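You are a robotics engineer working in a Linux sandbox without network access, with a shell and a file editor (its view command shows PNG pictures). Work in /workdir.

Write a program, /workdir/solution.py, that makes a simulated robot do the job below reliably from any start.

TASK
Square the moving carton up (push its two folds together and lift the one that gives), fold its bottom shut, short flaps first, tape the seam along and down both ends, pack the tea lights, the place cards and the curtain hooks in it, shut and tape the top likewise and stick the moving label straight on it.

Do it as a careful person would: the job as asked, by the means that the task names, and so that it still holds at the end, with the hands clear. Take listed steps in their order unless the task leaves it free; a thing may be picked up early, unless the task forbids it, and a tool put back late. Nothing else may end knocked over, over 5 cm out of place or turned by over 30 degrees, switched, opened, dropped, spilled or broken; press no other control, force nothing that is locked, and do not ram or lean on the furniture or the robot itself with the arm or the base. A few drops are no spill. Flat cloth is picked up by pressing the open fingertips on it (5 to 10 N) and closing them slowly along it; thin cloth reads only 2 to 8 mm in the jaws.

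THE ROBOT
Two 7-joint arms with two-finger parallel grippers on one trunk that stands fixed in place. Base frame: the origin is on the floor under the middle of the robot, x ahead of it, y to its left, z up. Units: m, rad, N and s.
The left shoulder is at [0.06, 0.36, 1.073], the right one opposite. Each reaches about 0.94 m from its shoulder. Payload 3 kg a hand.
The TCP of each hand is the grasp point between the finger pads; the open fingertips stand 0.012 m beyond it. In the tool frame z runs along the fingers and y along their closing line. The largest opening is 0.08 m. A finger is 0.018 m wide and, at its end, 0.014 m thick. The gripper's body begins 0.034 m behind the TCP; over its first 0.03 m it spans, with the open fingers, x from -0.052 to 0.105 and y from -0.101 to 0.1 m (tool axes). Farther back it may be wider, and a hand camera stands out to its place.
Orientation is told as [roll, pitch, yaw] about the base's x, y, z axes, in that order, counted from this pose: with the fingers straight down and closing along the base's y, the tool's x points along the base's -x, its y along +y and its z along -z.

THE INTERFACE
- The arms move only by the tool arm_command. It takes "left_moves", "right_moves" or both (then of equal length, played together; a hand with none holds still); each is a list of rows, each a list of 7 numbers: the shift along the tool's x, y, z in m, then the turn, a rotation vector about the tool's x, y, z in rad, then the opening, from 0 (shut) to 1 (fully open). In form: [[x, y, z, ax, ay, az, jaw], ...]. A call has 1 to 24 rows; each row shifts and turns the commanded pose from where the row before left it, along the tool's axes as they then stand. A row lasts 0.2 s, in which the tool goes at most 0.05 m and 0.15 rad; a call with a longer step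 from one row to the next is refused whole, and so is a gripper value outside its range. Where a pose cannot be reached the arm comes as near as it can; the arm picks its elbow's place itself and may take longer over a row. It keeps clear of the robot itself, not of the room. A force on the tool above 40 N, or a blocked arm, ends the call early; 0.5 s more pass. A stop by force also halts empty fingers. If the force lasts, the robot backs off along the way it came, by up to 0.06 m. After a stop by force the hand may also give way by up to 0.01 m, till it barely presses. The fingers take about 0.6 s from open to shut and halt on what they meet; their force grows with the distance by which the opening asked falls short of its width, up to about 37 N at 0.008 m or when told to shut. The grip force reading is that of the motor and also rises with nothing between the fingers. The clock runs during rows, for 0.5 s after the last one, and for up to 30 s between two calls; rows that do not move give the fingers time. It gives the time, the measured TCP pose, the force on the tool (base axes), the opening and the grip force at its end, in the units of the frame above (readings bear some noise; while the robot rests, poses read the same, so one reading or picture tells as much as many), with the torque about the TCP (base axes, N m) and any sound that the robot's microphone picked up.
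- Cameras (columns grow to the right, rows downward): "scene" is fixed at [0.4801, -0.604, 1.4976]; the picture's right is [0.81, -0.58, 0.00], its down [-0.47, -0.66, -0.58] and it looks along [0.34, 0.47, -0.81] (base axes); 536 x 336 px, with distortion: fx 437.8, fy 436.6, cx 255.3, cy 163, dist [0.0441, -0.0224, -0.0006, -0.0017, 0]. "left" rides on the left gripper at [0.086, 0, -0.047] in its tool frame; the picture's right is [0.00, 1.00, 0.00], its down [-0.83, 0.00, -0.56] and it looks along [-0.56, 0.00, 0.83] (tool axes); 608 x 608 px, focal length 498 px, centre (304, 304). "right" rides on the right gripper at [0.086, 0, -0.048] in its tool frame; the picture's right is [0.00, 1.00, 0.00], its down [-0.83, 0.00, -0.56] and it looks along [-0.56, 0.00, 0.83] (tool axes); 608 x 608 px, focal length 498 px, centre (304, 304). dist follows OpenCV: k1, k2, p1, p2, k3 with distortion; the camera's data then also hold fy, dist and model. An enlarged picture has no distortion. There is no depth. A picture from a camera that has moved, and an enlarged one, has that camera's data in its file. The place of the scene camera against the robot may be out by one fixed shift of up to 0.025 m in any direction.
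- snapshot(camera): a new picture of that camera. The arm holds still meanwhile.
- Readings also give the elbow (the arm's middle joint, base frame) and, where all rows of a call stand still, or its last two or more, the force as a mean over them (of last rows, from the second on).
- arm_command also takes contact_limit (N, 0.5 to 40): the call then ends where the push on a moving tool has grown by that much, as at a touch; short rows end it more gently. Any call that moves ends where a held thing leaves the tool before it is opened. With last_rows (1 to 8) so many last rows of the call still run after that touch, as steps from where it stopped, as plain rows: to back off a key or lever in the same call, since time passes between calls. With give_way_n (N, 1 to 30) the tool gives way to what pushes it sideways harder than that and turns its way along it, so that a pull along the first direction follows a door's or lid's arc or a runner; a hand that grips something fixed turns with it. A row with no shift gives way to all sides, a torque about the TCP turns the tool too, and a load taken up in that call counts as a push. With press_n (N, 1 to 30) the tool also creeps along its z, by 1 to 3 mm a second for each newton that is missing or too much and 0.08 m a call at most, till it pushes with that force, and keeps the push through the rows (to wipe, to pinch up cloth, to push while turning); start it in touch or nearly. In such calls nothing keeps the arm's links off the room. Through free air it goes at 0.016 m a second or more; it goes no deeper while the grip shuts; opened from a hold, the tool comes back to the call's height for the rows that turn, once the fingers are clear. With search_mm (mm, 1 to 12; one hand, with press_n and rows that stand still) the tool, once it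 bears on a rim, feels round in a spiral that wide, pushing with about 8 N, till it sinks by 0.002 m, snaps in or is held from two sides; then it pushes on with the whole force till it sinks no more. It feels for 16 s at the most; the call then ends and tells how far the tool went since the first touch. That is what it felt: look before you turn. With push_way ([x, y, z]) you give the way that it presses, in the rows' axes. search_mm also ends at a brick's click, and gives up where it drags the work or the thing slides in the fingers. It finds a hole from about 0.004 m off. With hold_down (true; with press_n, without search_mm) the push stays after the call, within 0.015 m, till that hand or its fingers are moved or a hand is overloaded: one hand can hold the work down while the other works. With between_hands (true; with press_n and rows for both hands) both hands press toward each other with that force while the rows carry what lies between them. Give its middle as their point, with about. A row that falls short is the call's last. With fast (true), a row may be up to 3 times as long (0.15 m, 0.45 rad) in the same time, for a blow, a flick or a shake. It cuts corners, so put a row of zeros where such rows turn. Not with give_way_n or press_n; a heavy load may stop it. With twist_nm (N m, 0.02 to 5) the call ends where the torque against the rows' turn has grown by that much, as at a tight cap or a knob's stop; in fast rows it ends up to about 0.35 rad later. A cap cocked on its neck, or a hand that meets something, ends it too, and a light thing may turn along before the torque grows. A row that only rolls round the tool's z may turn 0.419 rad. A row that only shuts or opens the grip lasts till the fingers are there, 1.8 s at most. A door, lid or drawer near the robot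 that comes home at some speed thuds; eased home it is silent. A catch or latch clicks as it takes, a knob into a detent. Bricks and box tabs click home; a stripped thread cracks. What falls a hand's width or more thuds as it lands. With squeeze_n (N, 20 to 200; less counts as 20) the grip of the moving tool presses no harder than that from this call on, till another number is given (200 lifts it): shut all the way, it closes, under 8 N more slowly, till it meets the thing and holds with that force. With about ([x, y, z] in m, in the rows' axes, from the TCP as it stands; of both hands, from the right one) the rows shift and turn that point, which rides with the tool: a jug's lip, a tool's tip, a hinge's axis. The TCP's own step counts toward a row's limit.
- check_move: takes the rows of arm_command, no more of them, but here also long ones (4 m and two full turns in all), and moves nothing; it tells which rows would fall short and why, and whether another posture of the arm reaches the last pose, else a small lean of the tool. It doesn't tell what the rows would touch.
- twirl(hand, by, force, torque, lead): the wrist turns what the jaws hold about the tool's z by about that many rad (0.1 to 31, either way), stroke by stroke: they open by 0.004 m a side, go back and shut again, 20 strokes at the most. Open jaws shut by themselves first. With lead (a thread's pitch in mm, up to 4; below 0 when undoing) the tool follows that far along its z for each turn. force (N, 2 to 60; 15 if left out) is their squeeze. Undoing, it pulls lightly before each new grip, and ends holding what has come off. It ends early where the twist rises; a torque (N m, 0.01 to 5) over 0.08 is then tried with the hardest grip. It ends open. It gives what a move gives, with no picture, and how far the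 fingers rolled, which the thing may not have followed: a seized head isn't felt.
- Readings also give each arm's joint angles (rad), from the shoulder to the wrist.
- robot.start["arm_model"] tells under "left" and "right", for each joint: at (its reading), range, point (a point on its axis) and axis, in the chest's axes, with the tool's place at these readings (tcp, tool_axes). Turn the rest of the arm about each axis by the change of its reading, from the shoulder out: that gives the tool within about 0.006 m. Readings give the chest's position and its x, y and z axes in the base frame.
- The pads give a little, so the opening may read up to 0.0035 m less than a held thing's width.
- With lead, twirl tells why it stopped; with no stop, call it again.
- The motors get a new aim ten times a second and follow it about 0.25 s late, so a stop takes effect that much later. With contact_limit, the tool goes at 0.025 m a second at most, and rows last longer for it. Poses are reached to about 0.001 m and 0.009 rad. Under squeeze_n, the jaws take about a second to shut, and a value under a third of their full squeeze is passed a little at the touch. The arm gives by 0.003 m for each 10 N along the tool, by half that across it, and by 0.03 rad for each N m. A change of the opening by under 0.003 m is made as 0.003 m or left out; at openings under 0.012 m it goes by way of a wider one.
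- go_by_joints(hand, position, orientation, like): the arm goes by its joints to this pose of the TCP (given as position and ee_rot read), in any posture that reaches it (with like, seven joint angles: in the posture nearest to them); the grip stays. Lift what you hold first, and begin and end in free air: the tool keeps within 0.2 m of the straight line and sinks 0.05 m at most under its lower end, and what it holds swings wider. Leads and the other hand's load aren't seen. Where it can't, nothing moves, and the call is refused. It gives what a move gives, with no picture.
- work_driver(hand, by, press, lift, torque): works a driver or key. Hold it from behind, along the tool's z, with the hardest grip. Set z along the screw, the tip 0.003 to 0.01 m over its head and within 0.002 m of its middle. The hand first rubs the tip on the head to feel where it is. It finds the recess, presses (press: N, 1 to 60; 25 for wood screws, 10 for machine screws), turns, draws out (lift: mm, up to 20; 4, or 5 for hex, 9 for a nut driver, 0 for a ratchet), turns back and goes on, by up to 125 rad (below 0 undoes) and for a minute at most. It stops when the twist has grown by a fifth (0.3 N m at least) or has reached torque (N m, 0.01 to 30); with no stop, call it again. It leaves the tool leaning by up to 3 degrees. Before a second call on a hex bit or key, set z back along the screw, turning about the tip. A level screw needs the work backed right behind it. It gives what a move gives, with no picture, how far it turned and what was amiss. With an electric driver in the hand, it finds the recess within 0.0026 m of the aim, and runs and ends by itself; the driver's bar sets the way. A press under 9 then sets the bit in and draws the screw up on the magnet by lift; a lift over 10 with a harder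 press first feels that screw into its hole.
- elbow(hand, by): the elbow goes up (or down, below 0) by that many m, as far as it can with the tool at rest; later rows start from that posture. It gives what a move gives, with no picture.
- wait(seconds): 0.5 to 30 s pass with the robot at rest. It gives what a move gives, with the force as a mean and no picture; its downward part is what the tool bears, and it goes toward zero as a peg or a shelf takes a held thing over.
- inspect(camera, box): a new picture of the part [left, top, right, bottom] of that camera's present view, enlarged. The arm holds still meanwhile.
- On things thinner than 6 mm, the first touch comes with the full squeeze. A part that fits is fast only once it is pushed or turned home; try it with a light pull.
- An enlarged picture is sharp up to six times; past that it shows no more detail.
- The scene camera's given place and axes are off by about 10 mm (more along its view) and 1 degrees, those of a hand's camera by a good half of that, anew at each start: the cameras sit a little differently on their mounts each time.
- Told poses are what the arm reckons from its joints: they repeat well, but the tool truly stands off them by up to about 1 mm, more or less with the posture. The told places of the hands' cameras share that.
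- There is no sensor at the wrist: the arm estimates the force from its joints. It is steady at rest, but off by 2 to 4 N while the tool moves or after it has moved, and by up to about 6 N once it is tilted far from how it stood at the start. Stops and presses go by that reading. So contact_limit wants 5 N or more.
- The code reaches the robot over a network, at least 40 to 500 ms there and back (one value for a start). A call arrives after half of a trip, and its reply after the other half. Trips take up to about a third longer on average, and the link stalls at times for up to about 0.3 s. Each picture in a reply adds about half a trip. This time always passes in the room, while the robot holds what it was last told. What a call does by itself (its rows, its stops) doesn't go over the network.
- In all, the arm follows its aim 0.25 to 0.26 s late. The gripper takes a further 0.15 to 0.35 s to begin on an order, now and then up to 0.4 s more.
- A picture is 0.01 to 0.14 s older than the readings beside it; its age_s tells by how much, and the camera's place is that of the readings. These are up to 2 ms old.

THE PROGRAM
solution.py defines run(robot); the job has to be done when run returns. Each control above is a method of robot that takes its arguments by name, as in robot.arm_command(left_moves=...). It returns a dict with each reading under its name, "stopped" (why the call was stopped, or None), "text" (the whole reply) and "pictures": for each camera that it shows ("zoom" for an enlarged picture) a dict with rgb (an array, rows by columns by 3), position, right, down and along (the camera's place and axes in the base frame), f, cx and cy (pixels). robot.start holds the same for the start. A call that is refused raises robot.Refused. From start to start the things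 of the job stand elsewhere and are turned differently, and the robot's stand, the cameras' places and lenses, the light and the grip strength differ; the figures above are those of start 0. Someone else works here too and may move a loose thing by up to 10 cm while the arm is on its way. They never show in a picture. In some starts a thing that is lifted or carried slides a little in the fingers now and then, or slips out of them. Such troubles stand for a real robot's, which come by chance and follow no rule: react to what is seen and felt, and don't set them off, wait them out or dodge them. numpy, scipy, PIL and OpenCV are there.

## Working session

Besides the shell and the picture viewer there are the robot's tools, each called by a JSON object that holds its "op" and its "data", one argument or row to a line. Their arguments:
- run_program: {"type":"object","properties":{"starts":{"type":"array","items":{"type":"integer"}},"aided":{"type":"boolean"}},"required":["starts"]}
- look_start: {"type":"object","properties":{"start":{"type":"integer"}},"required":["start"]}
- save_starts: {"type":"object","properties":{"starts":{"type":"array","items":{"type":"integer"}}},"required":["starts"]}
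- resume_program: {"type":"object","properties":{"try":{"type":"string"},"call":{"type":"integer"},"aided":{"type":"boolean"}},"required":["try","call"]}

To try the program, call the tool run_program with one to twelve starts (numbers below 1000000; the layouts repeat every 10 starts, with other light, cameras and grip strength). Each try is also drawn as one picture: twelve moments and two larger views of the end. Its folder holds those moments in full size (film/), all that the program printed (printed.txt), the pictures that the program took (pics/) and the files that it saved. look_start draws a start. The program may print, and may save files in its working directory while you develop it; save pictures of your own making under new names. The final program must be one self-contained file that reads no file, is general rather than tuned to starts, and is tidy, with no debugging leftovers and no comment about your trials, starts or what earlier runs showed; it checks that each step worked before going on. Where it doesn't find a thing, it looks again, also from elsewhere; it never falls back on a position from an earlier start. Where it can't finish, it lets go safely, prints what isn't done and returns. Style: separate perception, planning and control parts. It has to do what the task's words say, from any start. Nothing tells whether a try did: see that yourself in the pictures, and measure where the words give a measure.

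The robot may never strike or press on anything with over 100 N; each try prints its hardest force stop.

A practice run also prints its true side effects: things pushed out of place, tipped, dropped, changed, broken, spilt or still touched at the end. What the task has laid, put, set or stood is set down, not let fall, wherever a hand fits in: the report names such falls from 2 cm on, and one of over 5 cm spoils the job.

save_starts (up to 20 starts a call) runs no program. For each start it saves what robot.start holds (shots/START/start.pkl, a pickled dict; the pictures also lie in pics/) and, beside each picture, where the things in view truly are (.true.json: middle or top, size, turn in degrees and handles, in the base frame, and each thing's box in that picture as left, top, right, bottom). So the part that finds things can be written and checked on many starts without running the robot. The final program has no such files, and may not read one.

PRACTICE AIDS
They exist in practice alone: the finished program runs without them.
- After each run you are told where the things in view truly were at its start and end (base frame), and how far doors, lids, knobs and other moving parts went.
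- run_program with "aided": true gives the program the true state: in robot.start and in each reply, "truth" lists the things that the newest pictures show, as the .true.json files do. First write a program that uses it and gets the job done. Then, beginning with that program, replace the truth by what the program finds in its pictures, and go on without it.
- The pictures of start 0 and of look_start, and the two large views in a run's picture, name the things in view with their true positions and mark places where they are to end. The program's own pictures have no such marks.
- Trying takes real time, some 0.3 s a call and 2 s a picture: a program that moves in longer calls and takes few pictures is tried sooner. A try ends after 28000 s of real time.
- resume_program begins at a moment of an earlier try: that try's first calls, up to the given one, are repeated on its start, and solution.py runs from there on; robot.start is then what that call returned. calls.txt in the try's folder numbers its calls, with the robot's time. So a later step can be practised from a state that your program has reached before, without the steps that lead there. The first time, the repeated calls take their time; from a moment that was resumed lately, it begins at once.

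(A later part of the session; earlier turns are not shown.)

```bash
cd /workdir; cat dev/src/3_control.py dev/src/4_job.py
```

```text
# ---------------------------------------------------------------------------
# Control
# ---------------------------------------------------------------------------

class Trouble(Exception):
    """A step did not go as planned."""


class Arms:
    """Moves the hands along waypoints and tells when they do not get there."""

    ZERO_AXES = np.diag([-1.0, 1.0, -1.0])
    ROWS_PER_CALL = 24

    def __init__(self, robot):
        self.robot = robot
        self.reply = robot.start
        self.posture = {hand: list(robot.start[hand + '_joint angles']) for hand in HANDS}
        self.aim = {hand: self.pose(hand) for hand in HANDS}
        self.jaw = {hand: min(1.0, self.gap(hand) / OPENING) for hand in HANDS}
        self.heard = ''

    def pose(self, hand):
        turn = Rotation.from_euler('xyz', self.reply[hand + '_ee_rot']).as_matrix()
        return frame(self.reply[hand + '_position'], turn @ self.ZERO_AXES)

    def gap(self, hand):
        return self.reply[hand + '_finger_gap']

    def force(self, hand):
        return np.array(self.reply[hand + '_force'], float)

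    def take(self, reply):
        self.reply = reply
        self.heard += ' '.join(line for line in reply['text'].splitlines() if 'heard' in line)
        return reply

    def listen(self):
        """The sounds since the last call of this method."""
        heard, self.heard = self.heard, ''
        return heard

    def _rows(self, paths, speed, turn_speed):
        """Rows that lead each hand through its waypoints, the hands keeping in step."""
        rows = {hand: [] for hand in paths}
        for index in range(max(map(len, paths.values()))):
            legs = {}
            for hand, path in paths.items():
                goal = path[min(index, len(path) - 1)]
                goal, jaw = goal if isinstance(goal, tuple) else (goal, self.jaw[hand])
                legs[hand] = self.aim[hand], goal, self.jaw[hand], jaw
                self.aim[hand], self.jaw[hand] = goal, jaw
            count = max(1, *(int(np.ceil(max(np.divide(apart(*leg[:2]), (speed, turn_speed)))))
                             for leg in legs.values()))
            for hand, (start, goal, first_jaw, jaw) in legs.items():
                step = (place(goal) - place(start)) / count
                turn = turn_between(start, goal) / count
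                for row in range(count):
                    axes = between(start, goal, row / count)[:3, :3]
                    opening = first_jaw + (jaw - first_jaw) * (row + 1) / count
                    rows[hand].append([*(step @ axes), *turn, np.clip(opening, 0, 1)])
        return rows

    def move(self, left=None, right=None, speed=0.045, turn_speed=8.0, hold=0, jaws=None, **options):
        """Follow waypoints, each a pose or (pose, jaw); the speeds are per row.

        With a contact_limit it returns whether a touch ended the move. Any other
        stop, and a hand that falls short, raise Trouble.
        """
        paths = {hand: path if isinstance(path, list) else [path]
                 for hand, path in zip(HANDS, (left, right)) if path is not None}
        for hand, jaw in (jaws or {}).items():
            self.jaw[hand] = jaw
            paths.setdefault(hand, [self.aim[hand]])
        rows = self._rows(paths, speed, turn_speed)
        for hand in rows:
            rows[hand] = np.array(rows[hand] + [[0] * 6 + [self.jaw[hand]]] * hold, float)
        count = len(next(iter(rows.values())))
        for part in np.array_split(np.arange(count), -(-count // self.ROWS_PER_CALL)):
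            moves = {hand + '_moves': rows[hand][part].tolist() for hand in rows}
            stopped = self.take(self.robot.arm_command(**moves, **options))['stopped']
            if stopped:
                self._settle(rows)
                if 'contact_limit' in options and 'contact' in stopped:
                    return True
                raise Trouble(f'the arm stopped: {stopped}')
        if 'press_n' in options:
            self._settle(rows)
        for hand in rows:
            distance, angle = apart(self.pose(hand), self.aim[hand])
            load = norm(self.force(hand))
            if distance > 0.005 + 0.0008 * load or angle > 3 + 0.4 * load:
                self._settle([hand])
                raise Trouble(f'the {hand} hand fell short by {distance:.3f} m and {angle:.0f} degrees')
        return False

    def together(self, grips, **options):
        """Move both hands through waypoints that give a pose for each."""
        self.move(*([grip[hand] for grip in grips] for hand in HANDS), **options)

    def _settle(self, hands):
        for hand in hands:
            self.aim[hand] = self.pose(hand)

    def grip(self, hand, jaw):
        """Open or shut the fingers and tell the gap that they come to."""
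        self.move(jaws={hand: jaw}, hold=3)
        return self.gap(hand)

    def swing(self, hand, pose):
        """Go to a pose in free air by the joints, in the arm's usual posture."""
        angles = Rotation.from_matrix(pose[:3, :3] @ self.ZERO_AXES).as_euler('xyz')
        try:
            self.take(self.robot.go_by_joints(hand=hand, position=place(pose).tolist(),
                                              orientation=angles.tolist(), like=self.posture[hand]))
        except self.robot.Refused as refusal:
            raise Trouble(f'the {hand} arm cannot get there: {refusal}') from refusal
        if self.reply['stopped']:
            self._settle([hand])
            raise Trouble(f'the arm stopped: {self.reply["stopped"]}')
        self.aim[hand] = pose

    def picture(self, hand):
        return self.robot.snapshot(camera=hand)['pictures'][hand]


# ---------------------------------------------------------------------------
# The job
# ---------------------------------------------------------------------------

SURVEY = [{'left': ((0.76, 0.10, 0.76), 0, 58, 0.52), 'right': ((0.76, -0.42, 0.76), -35, 55, 0.48)},
          {'left': ((0.76, 0.12, 0.76), 40, 55, 0.45), 'right': ((0.78, -0.34, 0.76), 0, 56, 0.55)},
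          {'left': ((0.74, 0.02, 0.76), -50, 70, 0.46), 'right': ((0.74, -0.25, 0.76), 50, 70, 0.48)},
          {'left': ((0.86, -0.05, 0.80), -20, 45, 0.52), 'right': ((0.86, -0.28, 0.80), 20, 45, 0.52)},
          {'left': ((0.78, -0.05, 0.76), -55, 44, 0.55), 'right': ((0.78, -0.25, 0.76), 55, 44, 0.55)}]


class Job:
    def __init__(self, robot):
        self.arms = Arms(robot)
        self.mount = {hand: np.eye(4) for hand in HANDS}
        self.scene = self.flat = self.carton = self.work = None
        self.packed = []

    def steps(self):
        return [('look round', self.survey),
                ('square the carton up', self.square_up),
                ('turn the carton to the working place', self.turn_to_work),
                ('fold the bottom shut', self.fold_flaps),
                ('tape the bottom', self.tape),
                ('turn the carton over', self.turn_over),
                ('spread the long flaps', self.splay),
                ('pack the three packs', self.pack),
                ('fold the top shut', self.fold_flaps),
                ('tape the top', self.tape),
                ('stick the label on', self.label)]

    # -- looking

    def look(self, *hands):
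        state = {hand: (self.arms.pose(hand), self.arms.gap(hand)) for hand in HANDS}
        return [View(self.arms.picture(hand), hand, state, self.mount[hand]) for hand in hands or HANDS]

    def lookout(self, hand, height=0.14):
        """Where a hand waits, with the working place in view."""
        return viewpoint(place(self.work) + height * Z, -55 * SIDE[hand], 47, 0.5)

    def park(self, *hands):
        for hand in hands or HANDS:
            self.arms.swing(hand, self.lookout(hand))

    def see_carton(self, *hands, guess=None):
        self.carton = find_carton(self.look(*hands), guess or self.carton)
        return self.carton

    def survey(self):
        views = []
        for spots in SURVEY:
            self.arms.together([{hand: viewpoint(*spots[hand]) for hand in HANDS}], hold=1)
            views += self.look()
        self.mount, _ = calibrate(views)
        for view in views:
            view.remount(self.mount[view.hand])
        self.scene, self.flat = find_scene(views), find_flat(views, None)
        self.work = plan_work_place(self.scene)

    # -- squaring up

    def see_flat(self):
        self.arms.together([{hand: viewpoint(place(self.flat), -50 * SIDE[hand], 52, 0.52) for hand in HANDS}],
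                           jaws=dict.fromkeys(HANDS, 1.0), hold=1)
        self.flat = find_flat(self.look(), self.flat)

    def drag_flat(self, goal):
        press = shift(z=0.014) @ down(-X)
        self.arms.move(right=[raised(self.flat @ press, 0.15), raised(self.flat @ press, 0.02)])
        self.arms.move(right=self.flat @ press, speed=0.005, hold=6, press_n=8)
        held = inv(self.flat) @ self.arms.aim['right']
        self.arms.move(right=goal @ held, speed=0.008, turn_speed=2.5, press_n=8)
        self.arms.move(right=raised(self.arms.aim['right'], 0.15))
        self.flat = goal

    def square_up(self):
        arms = self.arms
        self.see_flat()
        goal = plan_flat_place(self.flat, self.scene)
        for _ in range(3):
            distance, angle = apart(self.flat, goal)
            if distance < 0.005 and angle < 2:
                break
            self.drag_flat(goal)
            self.see_flat()
        flat, wide = self.flat, FLAT_WIDTH + 0.011
        arms.together([flat_grip(flat, wide + 0.01, height=0.14), flat_grip(flat, wide, height=0.016)],
                      jaws={'left': 0.6, 'right': 0.0})
        arms.together([flat_grip(flat, wide)], speed=0.008)
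        arms.together([flat_grip(flat, 0.347)], speed=0.003)
        arms.together([flat_grip(flat, 0.347, lift=0.085)], speed=0.003)
        spot = plan_standing_spot(self.work, self.scene)
        path = stand_up_path(flat, spot)
        arms.together(path[:6], speed=0.012, turn_speed=4.5)
        arms.together(path[6:], speed=0.012, turn_speed=5)
        arms.together([standing_grip(spot, 0.180)], speed=0.008, hold=3)
        arms.together([standing_grip(spot, diagonal(90) + 0.024)], speed=0.01, hold=2)
        arms.together([standing_grip(raised(spot, 0.2), diagonal(90) + 0.04)])
        self.park()
        self.see_carton(guess=Carton(spot @ shift(z=STANDING) @ rz(54)))

    def turn_to_work(self):
        arms = self.arms
        for _ in range(3):
            carton, goal = self.carton, self.work @ shift(z=STANDING)
            distance, angle = apart(carton.pose, goal)
            if distance < 0.01 and angle < 3:
                return
            grip = carton.flap_box(RIGHT).pose @ shift(z=0.015) @ down(-X)
            arms.move(right=[raised(grip, 0.09), grip], jaws={'right': 0.5})
            arms.grip('right', 0.0)
            held = inv(carton.pose) @ grip
            arms.move(right=[between(carton.pose, goal, share) @ held for share in span(0, 1, 0.15)],
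                      speed=0.015, turn_speed=4.5, hold=2)
            arms.grip('right', 0.5)
            arms.move(right=raised(arms.aim['right'], 0.1))
            self.park('right')
            self.see_carton(guess=replace(carton, pose=goal))
        raise Trouble('the carton does not stay at the working place')

    # -- flaps

    def edge_press(self, flap, angle):
        approach, arc = edge_press_path(self.carton, flap, angle)
        above = approach[0].copy()
        above[2, 3] = self.carton.face[2, 3] + 0.15
        self.arms.move(right=[above, *approach], jaws={'right': 0.0})
        self.arms.move(right=arc, speed=0.008, hold=4)
        self.arms.move(right=raised(arc[-1], 0.15), speed=0.025)
        self.park('right')
        self.see_carton(guess=self.carton.folded({flap: 0.65 * angle - 11}))

    def fold_flaps(self):
        arms = self.arms
        for flap in (FAR, NEAR):
            self.edge_press(flap, 100)
        face = self.carton.face
        arms.move(right=[short_flap_hold(face, 0.15), short_flap_hold(face, 0.065)], jaws={'right': 1.0})
        arms.move(right=short_flap_hold(face), speed=0.008, hold=2)
        face = self.see_carton('left', guess=self.carton.folded({NEAR: 90, FAR: 90})).face
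        push = [long_flap_push(face, angle) for angle in span(self.carton.upper[LEFT], 75, 5)]
        arms.move(left=[shift(0, 0.08, 0.12) @ push[0], shift(y=0.02) @ push[0]], jaws={'left': 0.0})
        arms.move(left=push, speed=0.008, hold=3)
        arms.move(left=[long_flap_push(face, 45), long_flap_push(face, 20), shift(0, 0.08, 0.12) @ push[0]], speed=0.02)
        arms.move(right=[fingertips(face, 0, -0.015, 0.03, -27), fingertips(face, 0, -0.025, 0.15, -27)], speed=0.02)
        self.park()
        self.see_carton(guess=self.carton.folded({NEAR: 86, FAR: 86, LEFT: 38}))
        self.edge_press(RIGHT, 90)

    # -- taping

    def take_gun(self):
        arms = self.arms
        grip = self.scene.gun @ GUN_GRIP
        arms.move(right=viewpoint(apply(self.scene.gun, (-0.05, -0.13, 0)), heading(self.scene.gun) + 90, 58, 0.36),
                  jaws={'right': 0.8}, hold=1)
        self.scene.gun = find_gun(self.look('right'), self.scene.gun)
        grip = self.scene.gun @ GUN_GRIP
        arms.move(right=[raised(grip, 0.15), raised(grip, 0.05)])
        arms.move(right=grip, speed=0.02)
        arms.grip('right', 0.0)
        arms.move(right=raised(grip, 0.02), speed=0.005)
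        arms.move(right=raised(grip, 0.2), speed=0.025)

    def put_gun_back(self, held):
        arms = self.arms
        home = self.scene.gun @ held
        arms.move(right=[raised(home, 0.26), raised(home, 0.025)], speed=0.03, turn_speed=6)
        arms.move(right=raised(home, -0.002), speed=0.005, hold=2)
        arms.grip('right', 0.7)
        arms.move(right=raised(home, 0.22))

    def tape(self):
        arms = self.arms
        self.take_gun()
        held, face = GUN_GRIP, self.carton.face

        def gun(x, height, slant):
            return gun_at(face, x, height, slant) @ held

        arms.move(right=[shift(y=-0.2) @ gun(END + 0.012, 0.05, 30), shift(y=-0.1) @ gun(END + 0.012, 0.04, UPRIGHT),
                         gun(END + 0.012, 0.04, UPRIGHT)], speed=0.03, turn_speed=6, hold=1)
        views = self.look('left')
        held = inv(find_gun(views, arms.pose('right') @ inv(held), carried=True)) @ arms.pose('right')
        self.carton = find_carton(views, self.carton)
        face = self.carton.face
        first = min(self.carton.upper[LEFT], self.carton.upper[RIGHT], 42)
        arms.move(left=[shift(y=0.08) @ long_flap_hold(face, first, 0.07)[0], long_flap_hold(face, first, 0.05),
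                        long_flap_hold(face, first, 0.012)])
        arms.move(left=[long_flap_hold(face, angle) for angle in span(first, 90, 8)] + [long_flap_hold(face, 90, -0.008)],
                  speed=0.005, hold=2)
        arms.move(right=[gun(END + 0.012, 0.04, UPRIGHT), gun(END + 0.01, -0.05, UPRIGHT)], speed=0.02)
        arms.move(right=gun(END - 0.006, -0.05, UPRIGHT), speed=0.003, hold=3)
        corner = [gun(END - ROLLER_RADIUS + 0.007 * cos(a), TOP - ROLLER_RADIUS + 0.007 * sin(a), UPRIGHT)
                  for a in (0, 45, 90)]
        arms.move(right=corner + [gun(0.045, TOP - 0.005, UPRIGHT)], speed=0.004, hold=2)
        arms.move(left=[long_flap_hold(face, 90, 0.05), shift(y=0.1) @ long_flap_hold(face, 90, 0.12)[0]], speed=0.03)
        self.park('left')
        face = self.see_carton('left', guess=self.carton.folded(dict.fromkeys(FLAPS, 90))).face
        arms.move(left=[shift(y=0.08) @ side_hold(face, 0.1), side_hold(face, 0.02)], jaws={'left': 0.4})
        arms.move(left=side_hold(face, -0.004), speed=0.005, hold=2)
        arms.move(right=[gun(x, TOP - 0.005, slant) for x, slant in ((0.02, 80), (-0.02, 60), (-0.07, 35), (-0.108, LOW))],
                  speed=0.006)
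        corner = [gun(ROLLER_RADIUS - END - 0.008 * sin(a), TOP - ROLLER_RADIUS + 0.008 * cos(a), LOW)
                  for a in (0, 45, 90)]
        arms.move(right=corner + [gun(0.004 - END, -0.06, LOW)], speed=0.004, hold=2)
        arms.listen()
        for slant in (48, 54, 58, 62, 66):
            arms.move(right=gun(0.003 - END, -0.06, slant), speed=0.005, hold=2)
            if 'snap' in arms.listen():
                break
        arms.move(right=[gun(-END - 0.015, -0.06, 45), gun(-END - 0.025, -0.05, 40), gun(-END - 0.025, 0.05, 40)], speed=0.012)
        arms.move(left=[side_hold(face, 0.03), shift(y=0.08) @ side_hold(face, 0.1)])
        self.park('left')
        arms.move(right=shift(y=-0.2) @ gun(0.0, 0.06, 40), speed=0.03)
        self.put_gun_back(held)
        self.park('right')
        self.see_carton()

    # -- turning over

    def turn_over(self):
        arms, work = self.arms, self.work
        ground = self.carton.pose @ shift(z=-STANDING)
        arms.together([wall_grip(ground, 0, 0.1, 0.04), wall_grip(ground, 0, 0, 0.03), wall_grip(ground, 0, 0, 0.008)],
                      jaws=dict.fromkeys(HANDS, 0.5))
        arms.together([wall_grip(ground, 0, 0, -0.006)], speed=0.005, hold=2)
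        arms.together([wall_grip(ground, 0, 0.012, -0.006), wall_grip(work, 0, 0.012, -0.006)], speed=0.01)
        arms.together([wall_grip(work, roll, 0.012, -0.006) for roll in span(10, 90, 10)] + [wall_grip(work, 90, 0, -0.006)],
                      speed=0.01, turn_speed=6, hold=2)
        arms.together([wall_grip(work, 90, 0, 0.012)], speed=0.01)
        arms.together([wall_grip(work, 90, 0, 0.012, True)])
        arms.together([wall_grip(work, 90, 0, -0.006, True)], speed=0.005, hold=2)
        arms.together([wall_grip(work, roll, 0.012, -0.006, True) for roll in span(90, 180, 10)], speed=0.01, turn_speed=6)
        arms.together([wall_grip(work, 180, 0, -0.006, True)], speed=0.005, hold=2)
        arms.together([wall_grip(work, 180, 0, 0.02, True)], speed=0.01)
        arms.together([wall_grip(work, 180, 0.18, 0.04, True)])
        self.park()
        self.see_carton(guess=Carton(work @ shift(z=CLOSED), self.carton.corner, lower=(90,) * 4))

    # -- packing

    def splay(self):
        arms, face = self.arms, self.carton.face
        arms.together([splay_grip(face, 0.1, 0.16), splay_grip(face, 0.055, 0.11), splay_grip(face, 0.055, 0.06)],
                      jaws=dict.fromkeys(HANDS, 0.0))
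        arms.together([splay_grip(face, *spot) for spot in ((0.08, 0.06), (0.10, 0.056), (0.115, 0.048), (0.128, 0.036))],
                      speed=0.01, hold=2)
        arms.together([splay_grip(face, 0.10, 0.06), splay_grip(face, 0.10, 0.16)], speed=0.02)
        self.park()
        self.see_carton(guess=self.carton.folded({LEFT: -28, RIGHT: -28}))

    def grasp_for(self, hand, name):
        obstacles = self.scene.obstacles(without=name) + self.carton.boxes()
        if hand == 'right':
            return plan_grasp(hand, self.scene.packs[name], obstacles, (PACK_LEAN,))
        return plan_grasp(hand, self.scene.packs[name], obstacles, (0, 15, -15, 25, -25), (0, 8, -8))

    def pick(self, hand, name):
        arms = self.arms
        grasp = self.grasp_for(hand, name)
        jaw = (PACK_SIZES[name][1] + 0.02) / OPENING
        arms.swing(hand, raised(grasp, 0.22))
        arms.move(**{hand: raised(grasp, 0.085)}, jaws={hand: 1.0}, hold=1)
        self.scene.packs[name] = find_pack(self.look(hand), name, self.scene.packs[name])
        grasp = self.grasp_for(hand, name)
        arms.move(**{hand: [(raised(grasp, 0.04), jaw), grasp]}, speed=0.015)
        arms.grip(hand, 0.0)
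        return grasp

    def relay(self, name):
        arms = self.arms
        grasp = self.pick('left', name)
        pack = self.scene.packs[name]
        obstacles = self.scene.obstacles(without=name)[1:] + self.carton.boxes()
        goal = plan_relay(pack, grasp, self.scene.board, obstacles)
        there = goal.pose @ inv(pack.pose) @ grasp
        arms.move(left=[raised(grasp, 0.015), raised(there, 0.015)], speed=0.015, turn_speed=6)
        arms.move(left=there, speed=0.005, hold=1)
        arms.grip('left', (pack.size[1] + 0.02) / OPENING)
        arms.move(left=raised(there, 0.2))
        self.scene.packs[name] = goal

    def pack(self):
        arms = self.arms
        for name in PACK_SIZES:
            if self.grasp_for('right', name) is None:
                self.relay(name)
            arms.swing('left', shift(0.45, 0.5, 1.15) @ down(-X))
            grasp = self.pick('right', name)
            under = PACK_SIZES['place cards'][2] - 0.002 if 'place cards' in self.packed else 0
            path = stow_path(self.carton, name, under)
            above = grasp.copy()
            above[2, 3] = path[0][2, 3]
            arms.move(right=[above, path[0]], speed=0.03, turn_speed=6)
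            arms.move(right=path[1:], speed=0.01, turn_speed=4.5, hold=1)
            arms.grip('right', (PACK_SIZES[name][1] + 0.009) / OPENING)
            arms.move(right=[path[-1] @ shift(z=-0.018), *path[-3::-1]], speed=0.015, turn_speed=6)
            del self.scene.packs[name]
            self.packed.append(name)
            self.park()
            self.see_carton()

    # -- labelling

    def label(self):
        arms = self.arms
        arms.move(left=viewpoint(place(self.scene.label), -20, 52, 0.3), jaws={'left': 1.0}, hold=1)
        self.scene.label = find_label(self.look('left'), self.scene.label)
        end = self.scene.label @ shift(-LABEL_SIZE[0] / 2)
        arms.move(left=[label_grip(end, -0.025, 0.1), label_grip(end, -0.025, 0)], jaws={'left': 0.35})
        arms.move(left=label_grip(end, 0.011, 0), speed=0.01)
        arms.move(left=(label_grip(end, 0.011, 0.006), 0.0), speed=0.002, hold=3)
        arms.move(left=label_grip(end, 0.011 + 0.072, 0.12), speed=0.005)
        surface = self.carton.face @ shift(0, 0.04, CLOSED - FACE)
        arms.move(left=[label_grip(end, 0.0, 0.2), label_grip(surface, 0.006, 0.14), label_grip(surface, 0.006, 0.095)],
                  speed=0.025, hold=2)
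        self.look('right')
        arms.move(left=[label_grip(surface, *spot) for spot in ((0.006, 0.085), (-0.02, 0.064), (-0.033, 0.032), (-0.038, 0.02))],
                  speed=0.005, hold=2)
        self.look('right')
        arms.move(right=[fingertips(surface, 0.03, -0.2, 0.16, 0, -Y), fingertips(surface, 0.09, -0.16, 0.1, 0, X),
                         label_dab(surface, 0.07, 0.06), label_dab(surface, 0.03, 0.01)], jaws={'right': 0.4}, speed=0.03)
        arms.move(right=label_dab(surface, 0.03, -0.004), speed=0.004, hold=2)
        arms.move(left=[(label_grip(surface, -0.037, 0.026), 0.1), (label_grip(surface, -0.036, 0.03), 0.2)], speed=0.005, hold=3)
        arms.move(left=label_grip(surface, -0.065, 0.03), speed=0.003)
        arms.move(left=[label_grip(surface, -0.09, 0.06), shift(y=0.1) @ label_grip(surface, -0.09, 0.14)], speed=0.03)
        self.park('left')
        for x in (0.045, 0.015, -0.015, -0.045):
            arms.move(right=[raised(arms.aim['right'], 0.012), label_dab(surface, x, 0.008)], speed=0.015)
            arms.move(right=label_dab(surface, x, -0.004), speed=0.004, hold=1)
        arms.move(right=[raised(arms.aim['right'], 0.1), fingertips(surface, 0.03, -0.2, 0.2, 0, -Y)])
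        self.park('right')
        self.look()
```

```bash
cd /workdir; cat dev/src/1a_views.py dev/build.py dev/rec.py dev/aid.py dev/off.py dev/show.py
```

```text
# ---------------------------------------------------------------------------
# Perception: pictures and the cameras' mounts
# ---------------------------------------------------------------------------

class View:
    """A picture of a hand's camera, with the place that it was taken from."""

    def __init__(self, picture, hand, hands, mount=np.eye(4)):
        self.hand, self.hands = hand, hands
        self.rgb = np.ascontiguousarray(picture['rgb'], np.uint8)
        self.f, self.centre = float(picture['f']), np.array([picture['cx'], picture['cy']]) - 0.5
        axes = np.column_stack([picture[name] for name in ('right', 'down', 'along')])
        self.told = frame(picture['position'], Rotation.from_matrix(axes).as_matrix())
        self.remount(mount)

    def remount(self, mount):
        self.pose = self.told @ mount
        self.inverse = inv(self.pose)
        self.eye = place(self.pose)

    def pixels(self, points):
        local = apply(self.inverse, points)
        return self.centre + self.f * local[..., :2] / np.maximum(local[..., 2:], 1e-3)

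    def directions(self, pixels):
        """The rays through pixels, in the camera's axes."""
        plane = (np.asarray(pixels, float) - self.centre) / self.f
        return unit(np.concatenate([plane, np.ones_like(plane[..., :1])], axis=-1))

    def on_level(self, pixels, height):
        """Where the rays through pixels meet a level plane."""
        rays = self.directions(pixels) @ self.pose[:3, :3].T
        return self.eye + rays * (height - self.eye[2]) / np.minimum(rays[..., 2:], -1e-3)


def matched_rays(views):
    """For each pair of views, the rays of the features that both show."""
    sift = cv2.SIFT_create(2500, contrastThreshold=0.015)
    features = []
    for view in views:
        points, traits = sift.detectAndCompute(cv2.cvtColor(view.rgb, cv2.COLOR_RGB2GRAY), None)
        features.append((view.directions([point.pt for point in points]), traits))
    pairs = []
    for i, j in itertools.combinations(range(len(views)), 2):
        matches = cv2.BFMatcher().knnMatch(features[i][1], features[j][1], k=2)
        index = np.array([(a.queryIdx, a.trainIdx) for a, b in matches if a.distance < 0.75 * b.distance])
        if len(index):
            pairs.append((views[i], views[j], features[i][0][index[:, 0]], features[j][0][index[:, 1]]))
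    return pairs


def calibrate(views):
    """How each hand's camera sits off its told place: its rays must meet those of the other views."""
    spread = np.tile([0.005] * 3 + [0.5] * 3, 2)

    def mounts(values):
        return dict(zip(HANDS, map(nudge, (values * spread).reshape(2, 6))))

    def misses(values, pairs):
        mount, result = mounts(values), []
        for first, second, first_rays, second_rays in pairs:
            a, b = first.told @ mount[first.hand], second.told @ mount[second.hand]
            base = place(b) - place(a)
            rays_a, rays_b = first_rays @ a[:3, :3].T, second_rays @ b[:3, :3].T
            normal_a, normal_b = np.cross(base, rays_a), np.cross(base, rays_b)
            scale = np.hypot(norm(normal_a, axis=1), norm(normal_b, axis=1))
            result.append(first.f * np.sum(normal_a * rays_b, axis=1) / scale)
        return result

    matches, values = matched_rays(views), np.zeros(12)
    for gate in (20, 6, 2.5, 2):
        pairs = [(a, b, rays_a[abs(miss) < gate], rays_b[abs(miss) < gate])
                 for (a, b, rays_a, rays_b), miss in zip(matches, misses(values, matches))]

        def residuals(values):
            weighted = [miss * min(1, (20 / max(len(miss), 1)) ** 0.5) for miss in misses(values, pairs)]
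            return np.concatenate(weighted + [values])

        values = least_squares(residuals, values, loss='soft_l1', f_scale=gate / 4).x
    return mounts(values), sum(len(pair[2]) for pair in pairs)


"""build.py [from=RUN:STEP] [last=N] [aid=a,b|none] -> solution.py"""
import sys,glob,pickle,base64
o=dict(a.split('=') for a in sys.argv[1:])
src=''.join(open(f).read() for f in sorted(glob.glob('/workdir/dev/src/*.py')))
state,first,call0='',0,0
if 'from' in o:
    run,first=o['from'].split(':'); first=int(first); d=sorted(glob.glob('/workdir/runs/%s*'%run))[-1]
    call0,st=pickle.load(open(d+'/rec.pkl','rb'))['states'][first]; state=base64.b64encode(st).decode(); print('resume',d.split('/')[-1],'call',call0)
aid=o.get('aid','scene,flat,carton,gun,pack,label'); aid=[] if aid=='none' else aid.split(',')
src+='FIRST,LAST,CALL0,AID=%d,%d,%d,%r\nSTATE=%r\n'%(first,int(o.get('last',99)),call0,aid,state)+open('/workdir/dev/rec.py').read()+open('/workdir/dev/aid.py').read()
if 'extra' in o: src+=open(o['extra']).read()
open('/workdir/solution.py','w').write(src); exec(compile(src,'solution.py','exec'),{'__name__':'__main__'})
import pickle
np.set_printoptions(precision=3, suppress=True, linewidth=170)
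class Recorder:
    """dev only: logs pictures' places and the truth"""
    def __init__(s, robot):
        s._r = robot; s.start = robot.start; s.Refused = robot.Refused; s.truth = {}; s.log = []; s.calls = 0; s.tag = ''; s.fresh = {}
        s.note(robot.start); s.last = robot.start
    def note(s, r):
        for t in r.get('truth') or []:
            s.truth[t['name'].replace('moving carton ', '')] = t; s.fresh[t['name'].replace('moving carton ', '')] = s.calls
    def __getattr__(s, name):
        f = getattr(s._r, name)
        def call(**kw):
            r = f(**kw); s.calls += 1; s.note(r)
            if 'left_position' in r: s.last = r
            if name == 'snapshot':
                p = r['pictures'][kw['camera']]
                s.log.append(dict(call=s.calls, tag=s.tag, camera=kw['camera'], position=np.array(p['position']), truth=r.get('truth'), reply={k: v for k, v in s.last.items() if k not in ('pictures', 'truth', 'text', 'arm_model')}))
            return r
        return call
    def save(s, **more):
        pickle.dump(dict(log=s.log, **more), open('rec.pkl', 'wb'))
import base64, traceback
REC = None
def short(M): return '(%.3f %.3f %.3f|%.0f)' % (*place(M), heading(M))
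def tpose(t, d=0): return frame(t['centre']) @ rz(t['yaw'] + d)
def near_yaw(M, guess): return M if guess is None or M[:3, 0] @ guess[:3, 0] > 0 else M @ rz(180)
def true_flat():
    F = tpose(REC.truth['moving carton'], 90) @ shift(0, -0.08); F[2, 3] = TABLE; return F
def true_gun():
    t = REC.truth['red tape gun']
    if t['tilt'] > 20: return None
    return frame(t['handles'][0]) @ rz(t['yaw'] - 90) @ shift(0.039, 0.238)
def true_carton(guess):
    T = REC.truth; t = T['moving carton']; z = t['centre'][2]; bottom_up = z > 0.84
    recent = max(('left wall', 'right wall', 'back wall'), key=lambda k: REC.fresh.get(k, -1))
    th = T[recent]['now'] if recent != 'back wall' else 180 - T[recent]['now']
    if bottom_up:
        F = rz(t['yaw'] + 180); c = np.array(t['centre']) - WIDTH / 2 * apply(F, (cos(th), sin(th), 0))
    else:
        F = rz(wrap(t['yaw'], 180)); c = np.array(t['centre']) - WIDTH / 2 * apply(F, (cos(180 - th), sin(180 - th), 0)); th = 180 - th
    c[2] = TABLE + (STANDING if bottom_up else CLOSED)
    C = Carton(near_yaw(frame(c) @ F, guess.pose), th, guess.upper, guess.lower); up = {}
    for k, f in T.items():
        if k.endswith('bottom flap' if bottom_up else 'top flap') and REC.fresh[k] >= REC.calls - 2:
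            up[min(FLAPS, key=lambda i: norm(place(C.wall(i)[0])[:2] - f['pivot'][:2]))] = f['now']
    return C.folded(up), up
def told(kind, views, guess, result, **more):
    REC.queries.append(dict(kind=kind, views=[v.index for v in views], guess=pickle.dumps(plain(guess)), result=pickle.dumps(plain(result)), **more))
def plain(x):
    if isinstance(x, (Box, Carton, Scene)): return (type(x).__name__, {k: plain(v) for k, v in x.__dict__.items()})
    if isinstance(x, dict): return {k: plain(v) for k, v in x.items()}
    return x
def unplain(x):
    if isinstance(x, tuple) and len(x) == 2 and isinstance(x[0], str): return globals()[x[0]](**{k: unplain(v) for k, v in x[1].items()})
    if isinstance(x, dict): return {k: unplain(v) for k, v in x.items()}
    return x
def aid_scene(views):
    T = REC.truth; board = Box(shift(z=0.0005) @ tpose(T['black felt board'], 90), BOARD_SIZE)
    S = Scene(board.pose[0, 3] - 0.2, board, tpose(T['moving label'], 90), true_gun(), {n: Box(tpose(T[n]), PACK_SIZES[n]) for n in PACK_SIZES})
    told('scene', views, None, S); return S
def aid_flat(views, guess):
    F = true_flat(); told('flat', views, guess, F); print('  flat', short(F), '' if guess is None else 'guess ' + short(guess)); return F
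def aid_carton(views, guess):
    C, seen = true_carton(guess); told('carton', views, guess, C, seen=seen)
    print('  carton', short(C.pose), 'off', np.round(place(inv(guess.pose) @ C.pose) * 1000).astype(int)[:2], 'corner %.0f' % C.corner, [int(seen[i]) if i in seen else None for i in FLAPS], 'tilt', REC.truth['moving carton']['tilt']); return C
def aid_gun(views, guess, carried=False):
    t = REC.truth['red tape gun']
    if carried:
        print('  gun in hand off', np.round((apply(inv(guess), t['handles'][0]) - (-0.039, -0.238, 0)) * 1000), np.round((apply(inv(guess), t['centre']) - (-0.054, -0.143, 0)) * 1000), REC.calls - REC.fresh['red tape gun']); G = guess
    else: G = true_gun(); print('  gun', short(G), 'guess', short(guess))
    told('gun', views, guess, G, carried=carried); return G
def aid_pack(views, name, guess):
    B = Box(near_yaw(tpose(REC.truth[name]), guess.pose), PACK_SIZES[name]); told('pack', views, guess, B, name=name); print('  ' + name, short(B.pose), 'guess', short(guess.pose)); return B
def aid_label(views, guess):
    L = tpose(REC.truth['moving label'], 90); told('label', views, guess, L); return L
for _n in AID: globals()['find_' + _n] = globals()['aid_' + _n]
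_look = Job.look
def look(self, *hands):
    views = _look(self, *hands)
    for i, v in enumerate(views): v.index = len(REC.log) - len(views) + i
    return views
Job.look = look
_move = Arms.move
def move(self, *a, **k):
    import sys; f = sys._getframe(1)
    while f.f_code.co_name in ('together', 'grip'): f = f.f_back
    n = len(self.heard)
    try: return _move(self, *a, **k)
    finally:
        line = ''
        for h in HANDS:
            F = self.force(h); e = (place(self.pose(h)) - place(self.aim[h])) * 1000
            if norm(F) > 6.5 or norm(e) > 3.5: line += ' %s F%s e%s' % (h[0], np.round(F).astype(int), np.round(e).astype(int))
        if line or self.heard[n:]: print('   #%d %s:%d' % (REC.calls + CALL0, f.f_code.co_name, f.f_lineno), line, ' '.join(sorted(set(self.heard[n:].replace('heard:', ' ').split()))))
Arms.move = move
STATE_KEYS = ('mount', 'scene', 'flat', 'carton', 'work', 'packed')
def run(robot):
    global REC
    REC = Recorder(robot); REC.queries = []; job = Job(REC); states = {}
    if STATE:
        st = pickle.loads(base64.b64decode(STATE)); job.arms.posture = st.pop('posture'); job.arms.aim = st.pop('aim'); job.arms.jaw = st.pop('jaw'); REC.truth = {**st.pop('truth'), **REC.truth}; REC.fresh = {k: -9 for k in REC.truth}
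        for k, v in st.items(): setattr(job, k, unplain(v))
    try:
        for i, (name, step) in list(enumerate(job.steps()))[FIRST:LAST]:
            if i > FIRST: job.arms.take(REC.wait(seconds=0.5))
            states[i] = (REC.calls + CALL0, pickle.dumps(dict({k: plain(getattr(job, k)) for k in STATE_KEYS}, posture=job.arms.posture, aim=job.arms.aim, jaw=job.arms.jaw, truth=REC.truth)))
            REC.tag = name; print('== %d %s (call %d, %.0f s)' % (i, name, REC.calls + CALL0, job.arms.reply['time'])); step()
        job.arms.take(REC.wait(seconds=0.5))
        states[i + 1] = (REC.calls + CALL0, pickle.dumps(dict({k: plain(getattr(job, k)) for k in STATE_KEYS}, posture=job.arms.posture, aim=job.arms.aim, jaw=job.arms.jaw, truth=REC.truth)))
    except Exception as e:
        print('FAILED', repr(e), [(f.name, f.lineno) for f in traceback.extract_tb(e.__traceback__)][1:4], *(np.round(job.arms.reply[h + '_joint angles'], 1) for h in HANDS)); REC.snapshot(camera='scene'); REC.log.pop()
    REC.save(mount=job.mount, states=states, queries=REC.queries)
import pickle,glob,json,os,sys,time
from PIL import Image
for f in sorted(glob.glob('/workdir/dev/src/[012]*.py')): exec(open(f).read())
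if 'SURVEY' not in globals(): exec(open('/workdir/dev/sv.py').read())
np.set_printoptions(precision=3,suppress=True,linewidth=170)
def picture(path):
    d=json.load(open(path[:-4]+'.json')); d={k:(np.array(v) if isinstance(v,list) else v) for k,v in d.items()}
    d['rgb']=np.array(Image.open(path).convert('RGB')); return d
def handposes(reply):
    return {h:(frame(reply[h+'_position'],Rotation.from_euler('xyz',reply[h+'_ee_rot']).as_matrix()@np.diag([-1.,1,-1])),reply[h+'_finger_gap']) for h in HANDS}
class Run:
    def __init__(s,name):
        s.dir=sorted(glob.glob('/workdir/runs/%s*'%name))[-1]; s.rec=pickle.load(open(glob.glob(s.dir+'/**/rec.pkl',recursive=True)[0],'rb')); s.log=s.rec['log']
        s.files={}
        for f in glob.glob(s.dir+'/pics/*.png'): s.files[int(os.path.basename(f)[:3])]=f
        fs=[f for k,f in sorted(s.files.items()) if k>0][-len(s.log):]
        for e,f in zip(s.log,fs): e['file']=f
        s.mount=s.rec.get('mount') or {h:np.eye(4) for h in HANDS}
    def view(s,i):
        e=s.log[i]; p=picture(e['file']); assert np.allclose(p['position'],e['position'],atol=1e-3)
        v=View(p,e['camera'],handposes(e['reply']) if 'left_position' in e['reply'] else {h:(viewpoint(*SURVEY[h][i//2]),0.08) for h in HANDS},s.mount[e['camera']]); v.truth={t['name'].replace('moving carton ',''):t for t in e['truth'] or []}; return v
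def sheet(ims,cols,size=None,path='/workdir/v/a.png'):
    if size: ims=[cv2.resize(i,(size,int(size*i.shape[0]/i.shape[1])),interpolation=cv2.INTER_AREA) for i in ims]
    ims=ims+[ims[0]*0]*(-len(ims)%cols)
    Image.fromarray(np.vstack([np.hstack(ims[i:i+cols]) for i in range(0,len(ims),cols)])).save(path)
def dots(v,pts,col=(0,255,0),im=None,r=0):
    im=v.rgb.copy() if im is None else im
    for u in v.pixels(np.array(pts)):
        if 0<=u[0]<607 and 0<=u[1]<607: cv2.circle(im,(int(round(u[0])),int(round(u[1]))),r,col,-1)
    return im
def up(im): return np.ascontiguousarray(im[::-1,::-1])
def boxline(b,n=30):
    c=b.corners(); return np.vstack([np.linspace(c[i],c[j],n) for i in range(8) for j in range(i) if bin(i^j).count('1')==1])
def tbox(t): return Box(frame(t['centre'])@rz(t['yaw']),t['size'])
import sys,glob,os
from PIL import Image, ImageDraw
# usage: show.py size cols run item... ; item = picture number (hand pictures are turned upright), fN = film frame, 'all'
size,cols=int(sys.argv[1]),int(sys.argv[2]); run=sorted(glob.glob('/workdir/runs/%s*'%(sys.argv[3] if sys.argv[3]!='last' else '')))[-1]
fs=[]
for it in sys.argv[4:]:
    crop=None
    if ':' in it: it,c=it.split(':'); crop=[int(x) for x in c.split(',')]
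    if it=='all': g=[f for f in sorted(glob.glob(run+'/pics/*.png')) if not os.path.basename(f).startswith('000')]
    elif it in('left','right','scene','zoom'): g=[f for f in sorted(glob.glob(run+'/pics/*_%s.png'%it)) if not os.path.basename(f).startswith('000')]
    elif it[0]=='f': g=glob.glob(run+'/film/%02d_*.png'%int(it[1:]))
    elif it[0]=='-': g=[sorted(glob.glob(run+'/pics/*.png'))[int(it)]]
    else: g=sorted(glob.glob(run+'/pics/%03d_*.png'%int(it)))
    fs+=[(f,crop) for f in g]
ims=[]
for f,crop in fs:
    im=Image.open(f).convert('RGB')
    if im.width==im.height: im=im.rotate(180)
    if crop: im=im.crop(crop)
    im=im.resize((size,int(size*im.height/im.width)),Image.LANCZOS); ImageDraw.Draw(im).text((3,3),os.path.basename(f)[:-4],fill=(0,255,255)); ims.append(im)
rows=[ims[i:i+cols] for i in range(0,len(ims),cols)]
W=Image.new('RGB',(size*min(cols,len(ims)),sum(max(i.height for i in r) for r in rows))); y=0
for r in rows:
    for k,im in enumerate(r): W.paste(im,(k*size,y))
    y+=max(i.height for i in r)
W.save('/workdir/v/a.png'); print(run,W.size)
```

```bash
cd /workdir; ls runs/022*; grep -n "def run" -A60 runs/022*/solution.py | head -120; tail -30 runs/022*/printed.txt
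```

```text
calls.txt
film
film.png
pics
printed.txt
solution.py
95:def run(robot):
96-    A=Arms(robot); Q=rz(-4)
97-    a=ap(A.pose('left'),(-0.009,0,0.012)); c=ap(A.pose('right'),(0.009,0,0.012)); m=(a+c)/2
98-    def hands(m,L,el,ll,lr,roll=0,spin=0,e=1):
99-        F=T(m)@Q@ry(roll); u=V(0,-np.cos(el*D),np.sin(el*D))
100-        return (F@T(-u*L/2)@rx(-ll)@tool((0,0,0),-Z,x=Y)@tr(0.009*e,0,-0.012), F@T(u*L/2)@ry(-spin)@rx(lr)@tool((0,0,0),-Z,x=Y)@tr(-0.009*e,0,-0.012))
101-    def go(*specs,**kw):
102-        H=[hands(*s) for s in specs]
103-        A.move(left=[h[0] for h in H],right=[h[1] for h in H],keep=True,**kw)
104-    off=-0.006
105-    go((m,diag(38)+off,15,9,12),(m+Z*0.03,diag(42)+off,14,9,20),(m+Z*0.1,diag(46)+off,10,20,30),(m+Z*0.15,diag(52)+off,5,40,45),(m+Z*0.17,diag(60)+off,0,60,60),v=0.015,w=0.08,quiet=True)
106-    m=m+Z*0.17
107-    go((m,diag(80)+off,0,88,88),v=0.01,hold=3); A.move(rj=0,keep=True,hold=3); A.snap('scene')
108-    go((m,diag(84)+off,0,88,88,40,10),(m+V(-0.04,0,-0.02),diag(88)+off,0,88,88,70,20),v=0.02,w=0.1); A.snap('scene')
109-    m=V(m[0]-0.05,m[1],0.872)
110-    go((m+Z*0.03,diag(90)+off,0,88,88,90,28),(m,diag(90)+off,0,88,88,90,28),v=0.01,w=0.1); A.snap('scene')
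111-    for th in (130,145,155):
112-        go((m,diag(th)+0.003,0,88,88,90,28),v=0.008,hold=3); A.snap('scene')
113-    go((m,diag(90)+0.04,0,88,88,90,28),v=0.01,hold=5); A.snap('scene')
114-    robot.wait(seconds=20); A.snap('scene')
36 l [ 0.742 -0.053  0.951] e [-1 -2  0] 0.2° F [-0.6, 1.1, 1.0] T [0.31, 0.15, -0.23] g 0.0482
36 r [ 0.721 -0.36   0.949] e [ 1  2 -1] 0.1° F [1.8, -1.3, -1.7] T [0.33, -0.11, 0.38] g 0.048
38 r [ 0.721 -0.36   0.95 ] e [ 1  2 -1] 0.2° F [2.4, -0.9, -1.5] T [0.28, -0.26, 0.43] g 0.0
   SEE bbf=0 btf=0 bw=93 fbf=0 ftf=0 lbf=0 ltf=0 lw=87 rbf=-0 [([0.734, -0.153, 0.887], -96.0, 38)]
42 l [ 0.693 -0.061  0.937] e [-1 -2  0] 0.2° F [2.2, 0.4, 1.1] T [0.33, -0.02, -0.6] g 0.0482
42 r [ 0.675 -0.351  0.932] e [ 0  2 -1] 0.3° F [2.7, -1.0, 2.8] T [-0.01, -0.12, 0.5] g 0.0
   SEE bbf=0 btf=0 bw=86 fbf=0 lbf=0 ltf=0 lw=94 rbf=-0 rtf=-0 rw=94 [([0.622, -0.153, 0.913], -133.0, 75)]
44 l [ 0.682 -0.066  0.879] e [-1 -5  7] 1.5° F [0.4, -1.5, 17.7] T [1.6, 0.23, -0.24] g 0.0482
44 r [ 0.664 -0.349  0.867] e [ 0  2 -1] 0.3° F [1.8, -1.1, 1.3] T [0.23, -0.24, 0.36] g 0.0
   SEE bbf=0 btf=-0 bw=82 fbf=0 ftf=0 lbf=0 ltf=0 lw=98 rbf=-0 rw=98 [([0.605, -0.157, 0.873], -136.0, 90)]
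47 l [ 0.679 -0.11   0.873] e [-1 -2  1] 0.2° F [0.8, 1.0, 1.9] T [0.22, 0.13, -0.25] g 0.0482
47 r [ 0.668 -0.302  0.867] e [ 1  3 -1] 0.3° F [1.3, -1.8, 0.1] T [0.25, -0.13, 0.39] g 0.0
   SEE bbf=0 btf=-0 bw=48 fbf=0 ftf=-0 lbf=0 ltf=0 lw=132 rbf=-0 [([0.591, -0.186, 0.871], -146.0, 90)]
49 l [ 0.685 -0.116  0.873] e [ 7 13  1] 1.1° F [4.1, 27.3, 4.5] T [0.09, 0.19, -0.06] g 0.0482
49 r [ 0.669 -0.297  0.867] e [  1 -13  -1] 0.4° F [-1.4, -27.1, 3.9] T [0.16, -0.16, 0.67] g 0.0
   SEE bbf=0 btf=1 bw=45 fbf=0 ftf=-0 lbf=0 ltf=0 lw=135 rbf=-0 [([0.595, -0.187, 0.871], -149.0, 90)]
   NOTE ['stopped in row 3 (right hand): the force on the tool passed its limit at 46 N (the readings are from after the stop); the commande']
50 l [ 0.691 -0.116  0.872] e [13 26  0] 1.6° F [2.7, 5.7, -0.2] T [0.39, 0.18, -0.41] g 0.0482
50 r [ 0.669 -0.298  0.866] e [  0 -27  -2] 0.5° F [1.4, -3.5, 0.9] T [0.13, -0.23, 0.48] g 0.0019
   SEE bbf=0 btf=1 bw=45 fbf=0 ftf=0 lbf=0 ltf=0 lw=135 rbf=-0 [([0.598, -0.183, 0.872], -151.0, 90)]
53 l [ 0.683 -0.039  0.873] e [-1 -1  1] 0.3° F [1.5, -2.4, 1.0] T [0.32, 0.05, -0.49] g 0.0482
53 r [ 0.662 -0.373  0.869] e [0 1 1] 0.3° F [2.6, 5.0, 0.4] T [0.26, -0.16, 0.54] g 0.0
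   SEE bbf=0 btf=1 bw=84 fbf=0 ftf=0 lbf=0 ltf=0 lw=96 rbf=-0 rw=96 [([0.609, -0.154, 0.871], -137.0, 90)]
   SEE bbf=0 btf=1 bw=84 fbf=0 ftf=0 lbf=0 ltf=0 lw=96 rbf=-0 rw=96 [([0.609, -0.154, 0.871], -137.0, 90)]
```

```bash
cd /workdir; cat runs/050_start20/printed.txt | tail -30; cat runs/050_start20/calls.txt | tail -30 | cut -c1-200; ls runs/050_start20/film; python3 dev/show.py 500 3 050 f3 f4 f5 f6 f7 f8 f9 f10 f11
```

```text
== 0 look round (call 0, 0 s)
  flat (0.732 -0.207 0.740|-4) 
== 1 square the carton up (call 16, 17 s)
  flat (0.732 -0.207 0.740|-4) guess (0.732 -0.207 0.740|-4)
   #22 square_up:876  l F[ 0 30  3] e[ 4 15  0] r F[ -1 -26   1] e[ -1 -16   2] 
   #24 square_up:877  l F[1 7 1] e[ 0  3 -1] 
   #28 square_up:882  l F[-3  8  2] e[0 2 0] 
  carton (0.741 -0.217 0.793|89) off [ 60 -44] corner 104 [0, None, None, None] tilt 0
== 2 turn the carton to the working place (call 35, 60 s)
  carton (0.740 -0.216 0.793|89) off [70  4] corner 105 [1, None, None, None] tilt 0
  carton (0.740 -0.215 0.793|89) off [70  5] corner 106 [1, None, None, None] tilt 0
  carton (0.740 -0.214 0.793|89) off [70  6] corner 106 [1, None, None, None] tilt 0
FAILED Trouble('the carton does not stay at the working place') [('turn_to_work', 905)] [ 0.2  0.   0.5  1.7  0.   1.3 -0.3] [ 0.9 -0.5 -0.8  2.1 -0.3  1.4 -0.8]
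31 55.6 s go_by_joints
32 59.0 s go_by_joints
33 59.1 s snapshot
34 59.3 s snapshot
35 60.4 s wait
36 63.5 s arm_command
37 65.3 s arm_command
38 70.7 s arm_command
39 72.5 s arm_command
40 73.7 s arm_command
41 76.3 s go_by_joints
42 76.4 s snapshot
43 76.6 s snapshot
44 79.8 s arm_command
45 81.6 s arm_command
46 87.0 s arm_command
47 89.0 s arm_command
48 90.2 s arm_command
49 92.9 s go_by_joints
50 93.0 s snapshot
51 93.2 s snapshot
52 96.3 s arm_command
53 98.1 s arm_command
54 103.5 s arm_command
55 105.3 s arm_command
56 106.5 s arm_command
57 109.1 s go_by_joints
58 109.2 s snapshot
59 109.4 s snapshot
60 109.6 s snapshot
00_0s.png
01_13s.png
02_24s.png
03_31s.png
04_47s.png
05_59s.png
06_71s.png
07_82s.png
08_93s.png
09_98s.png
10_109s.png
11_110s.png
/workdir/runs/050_start20 (1500, 936)
```

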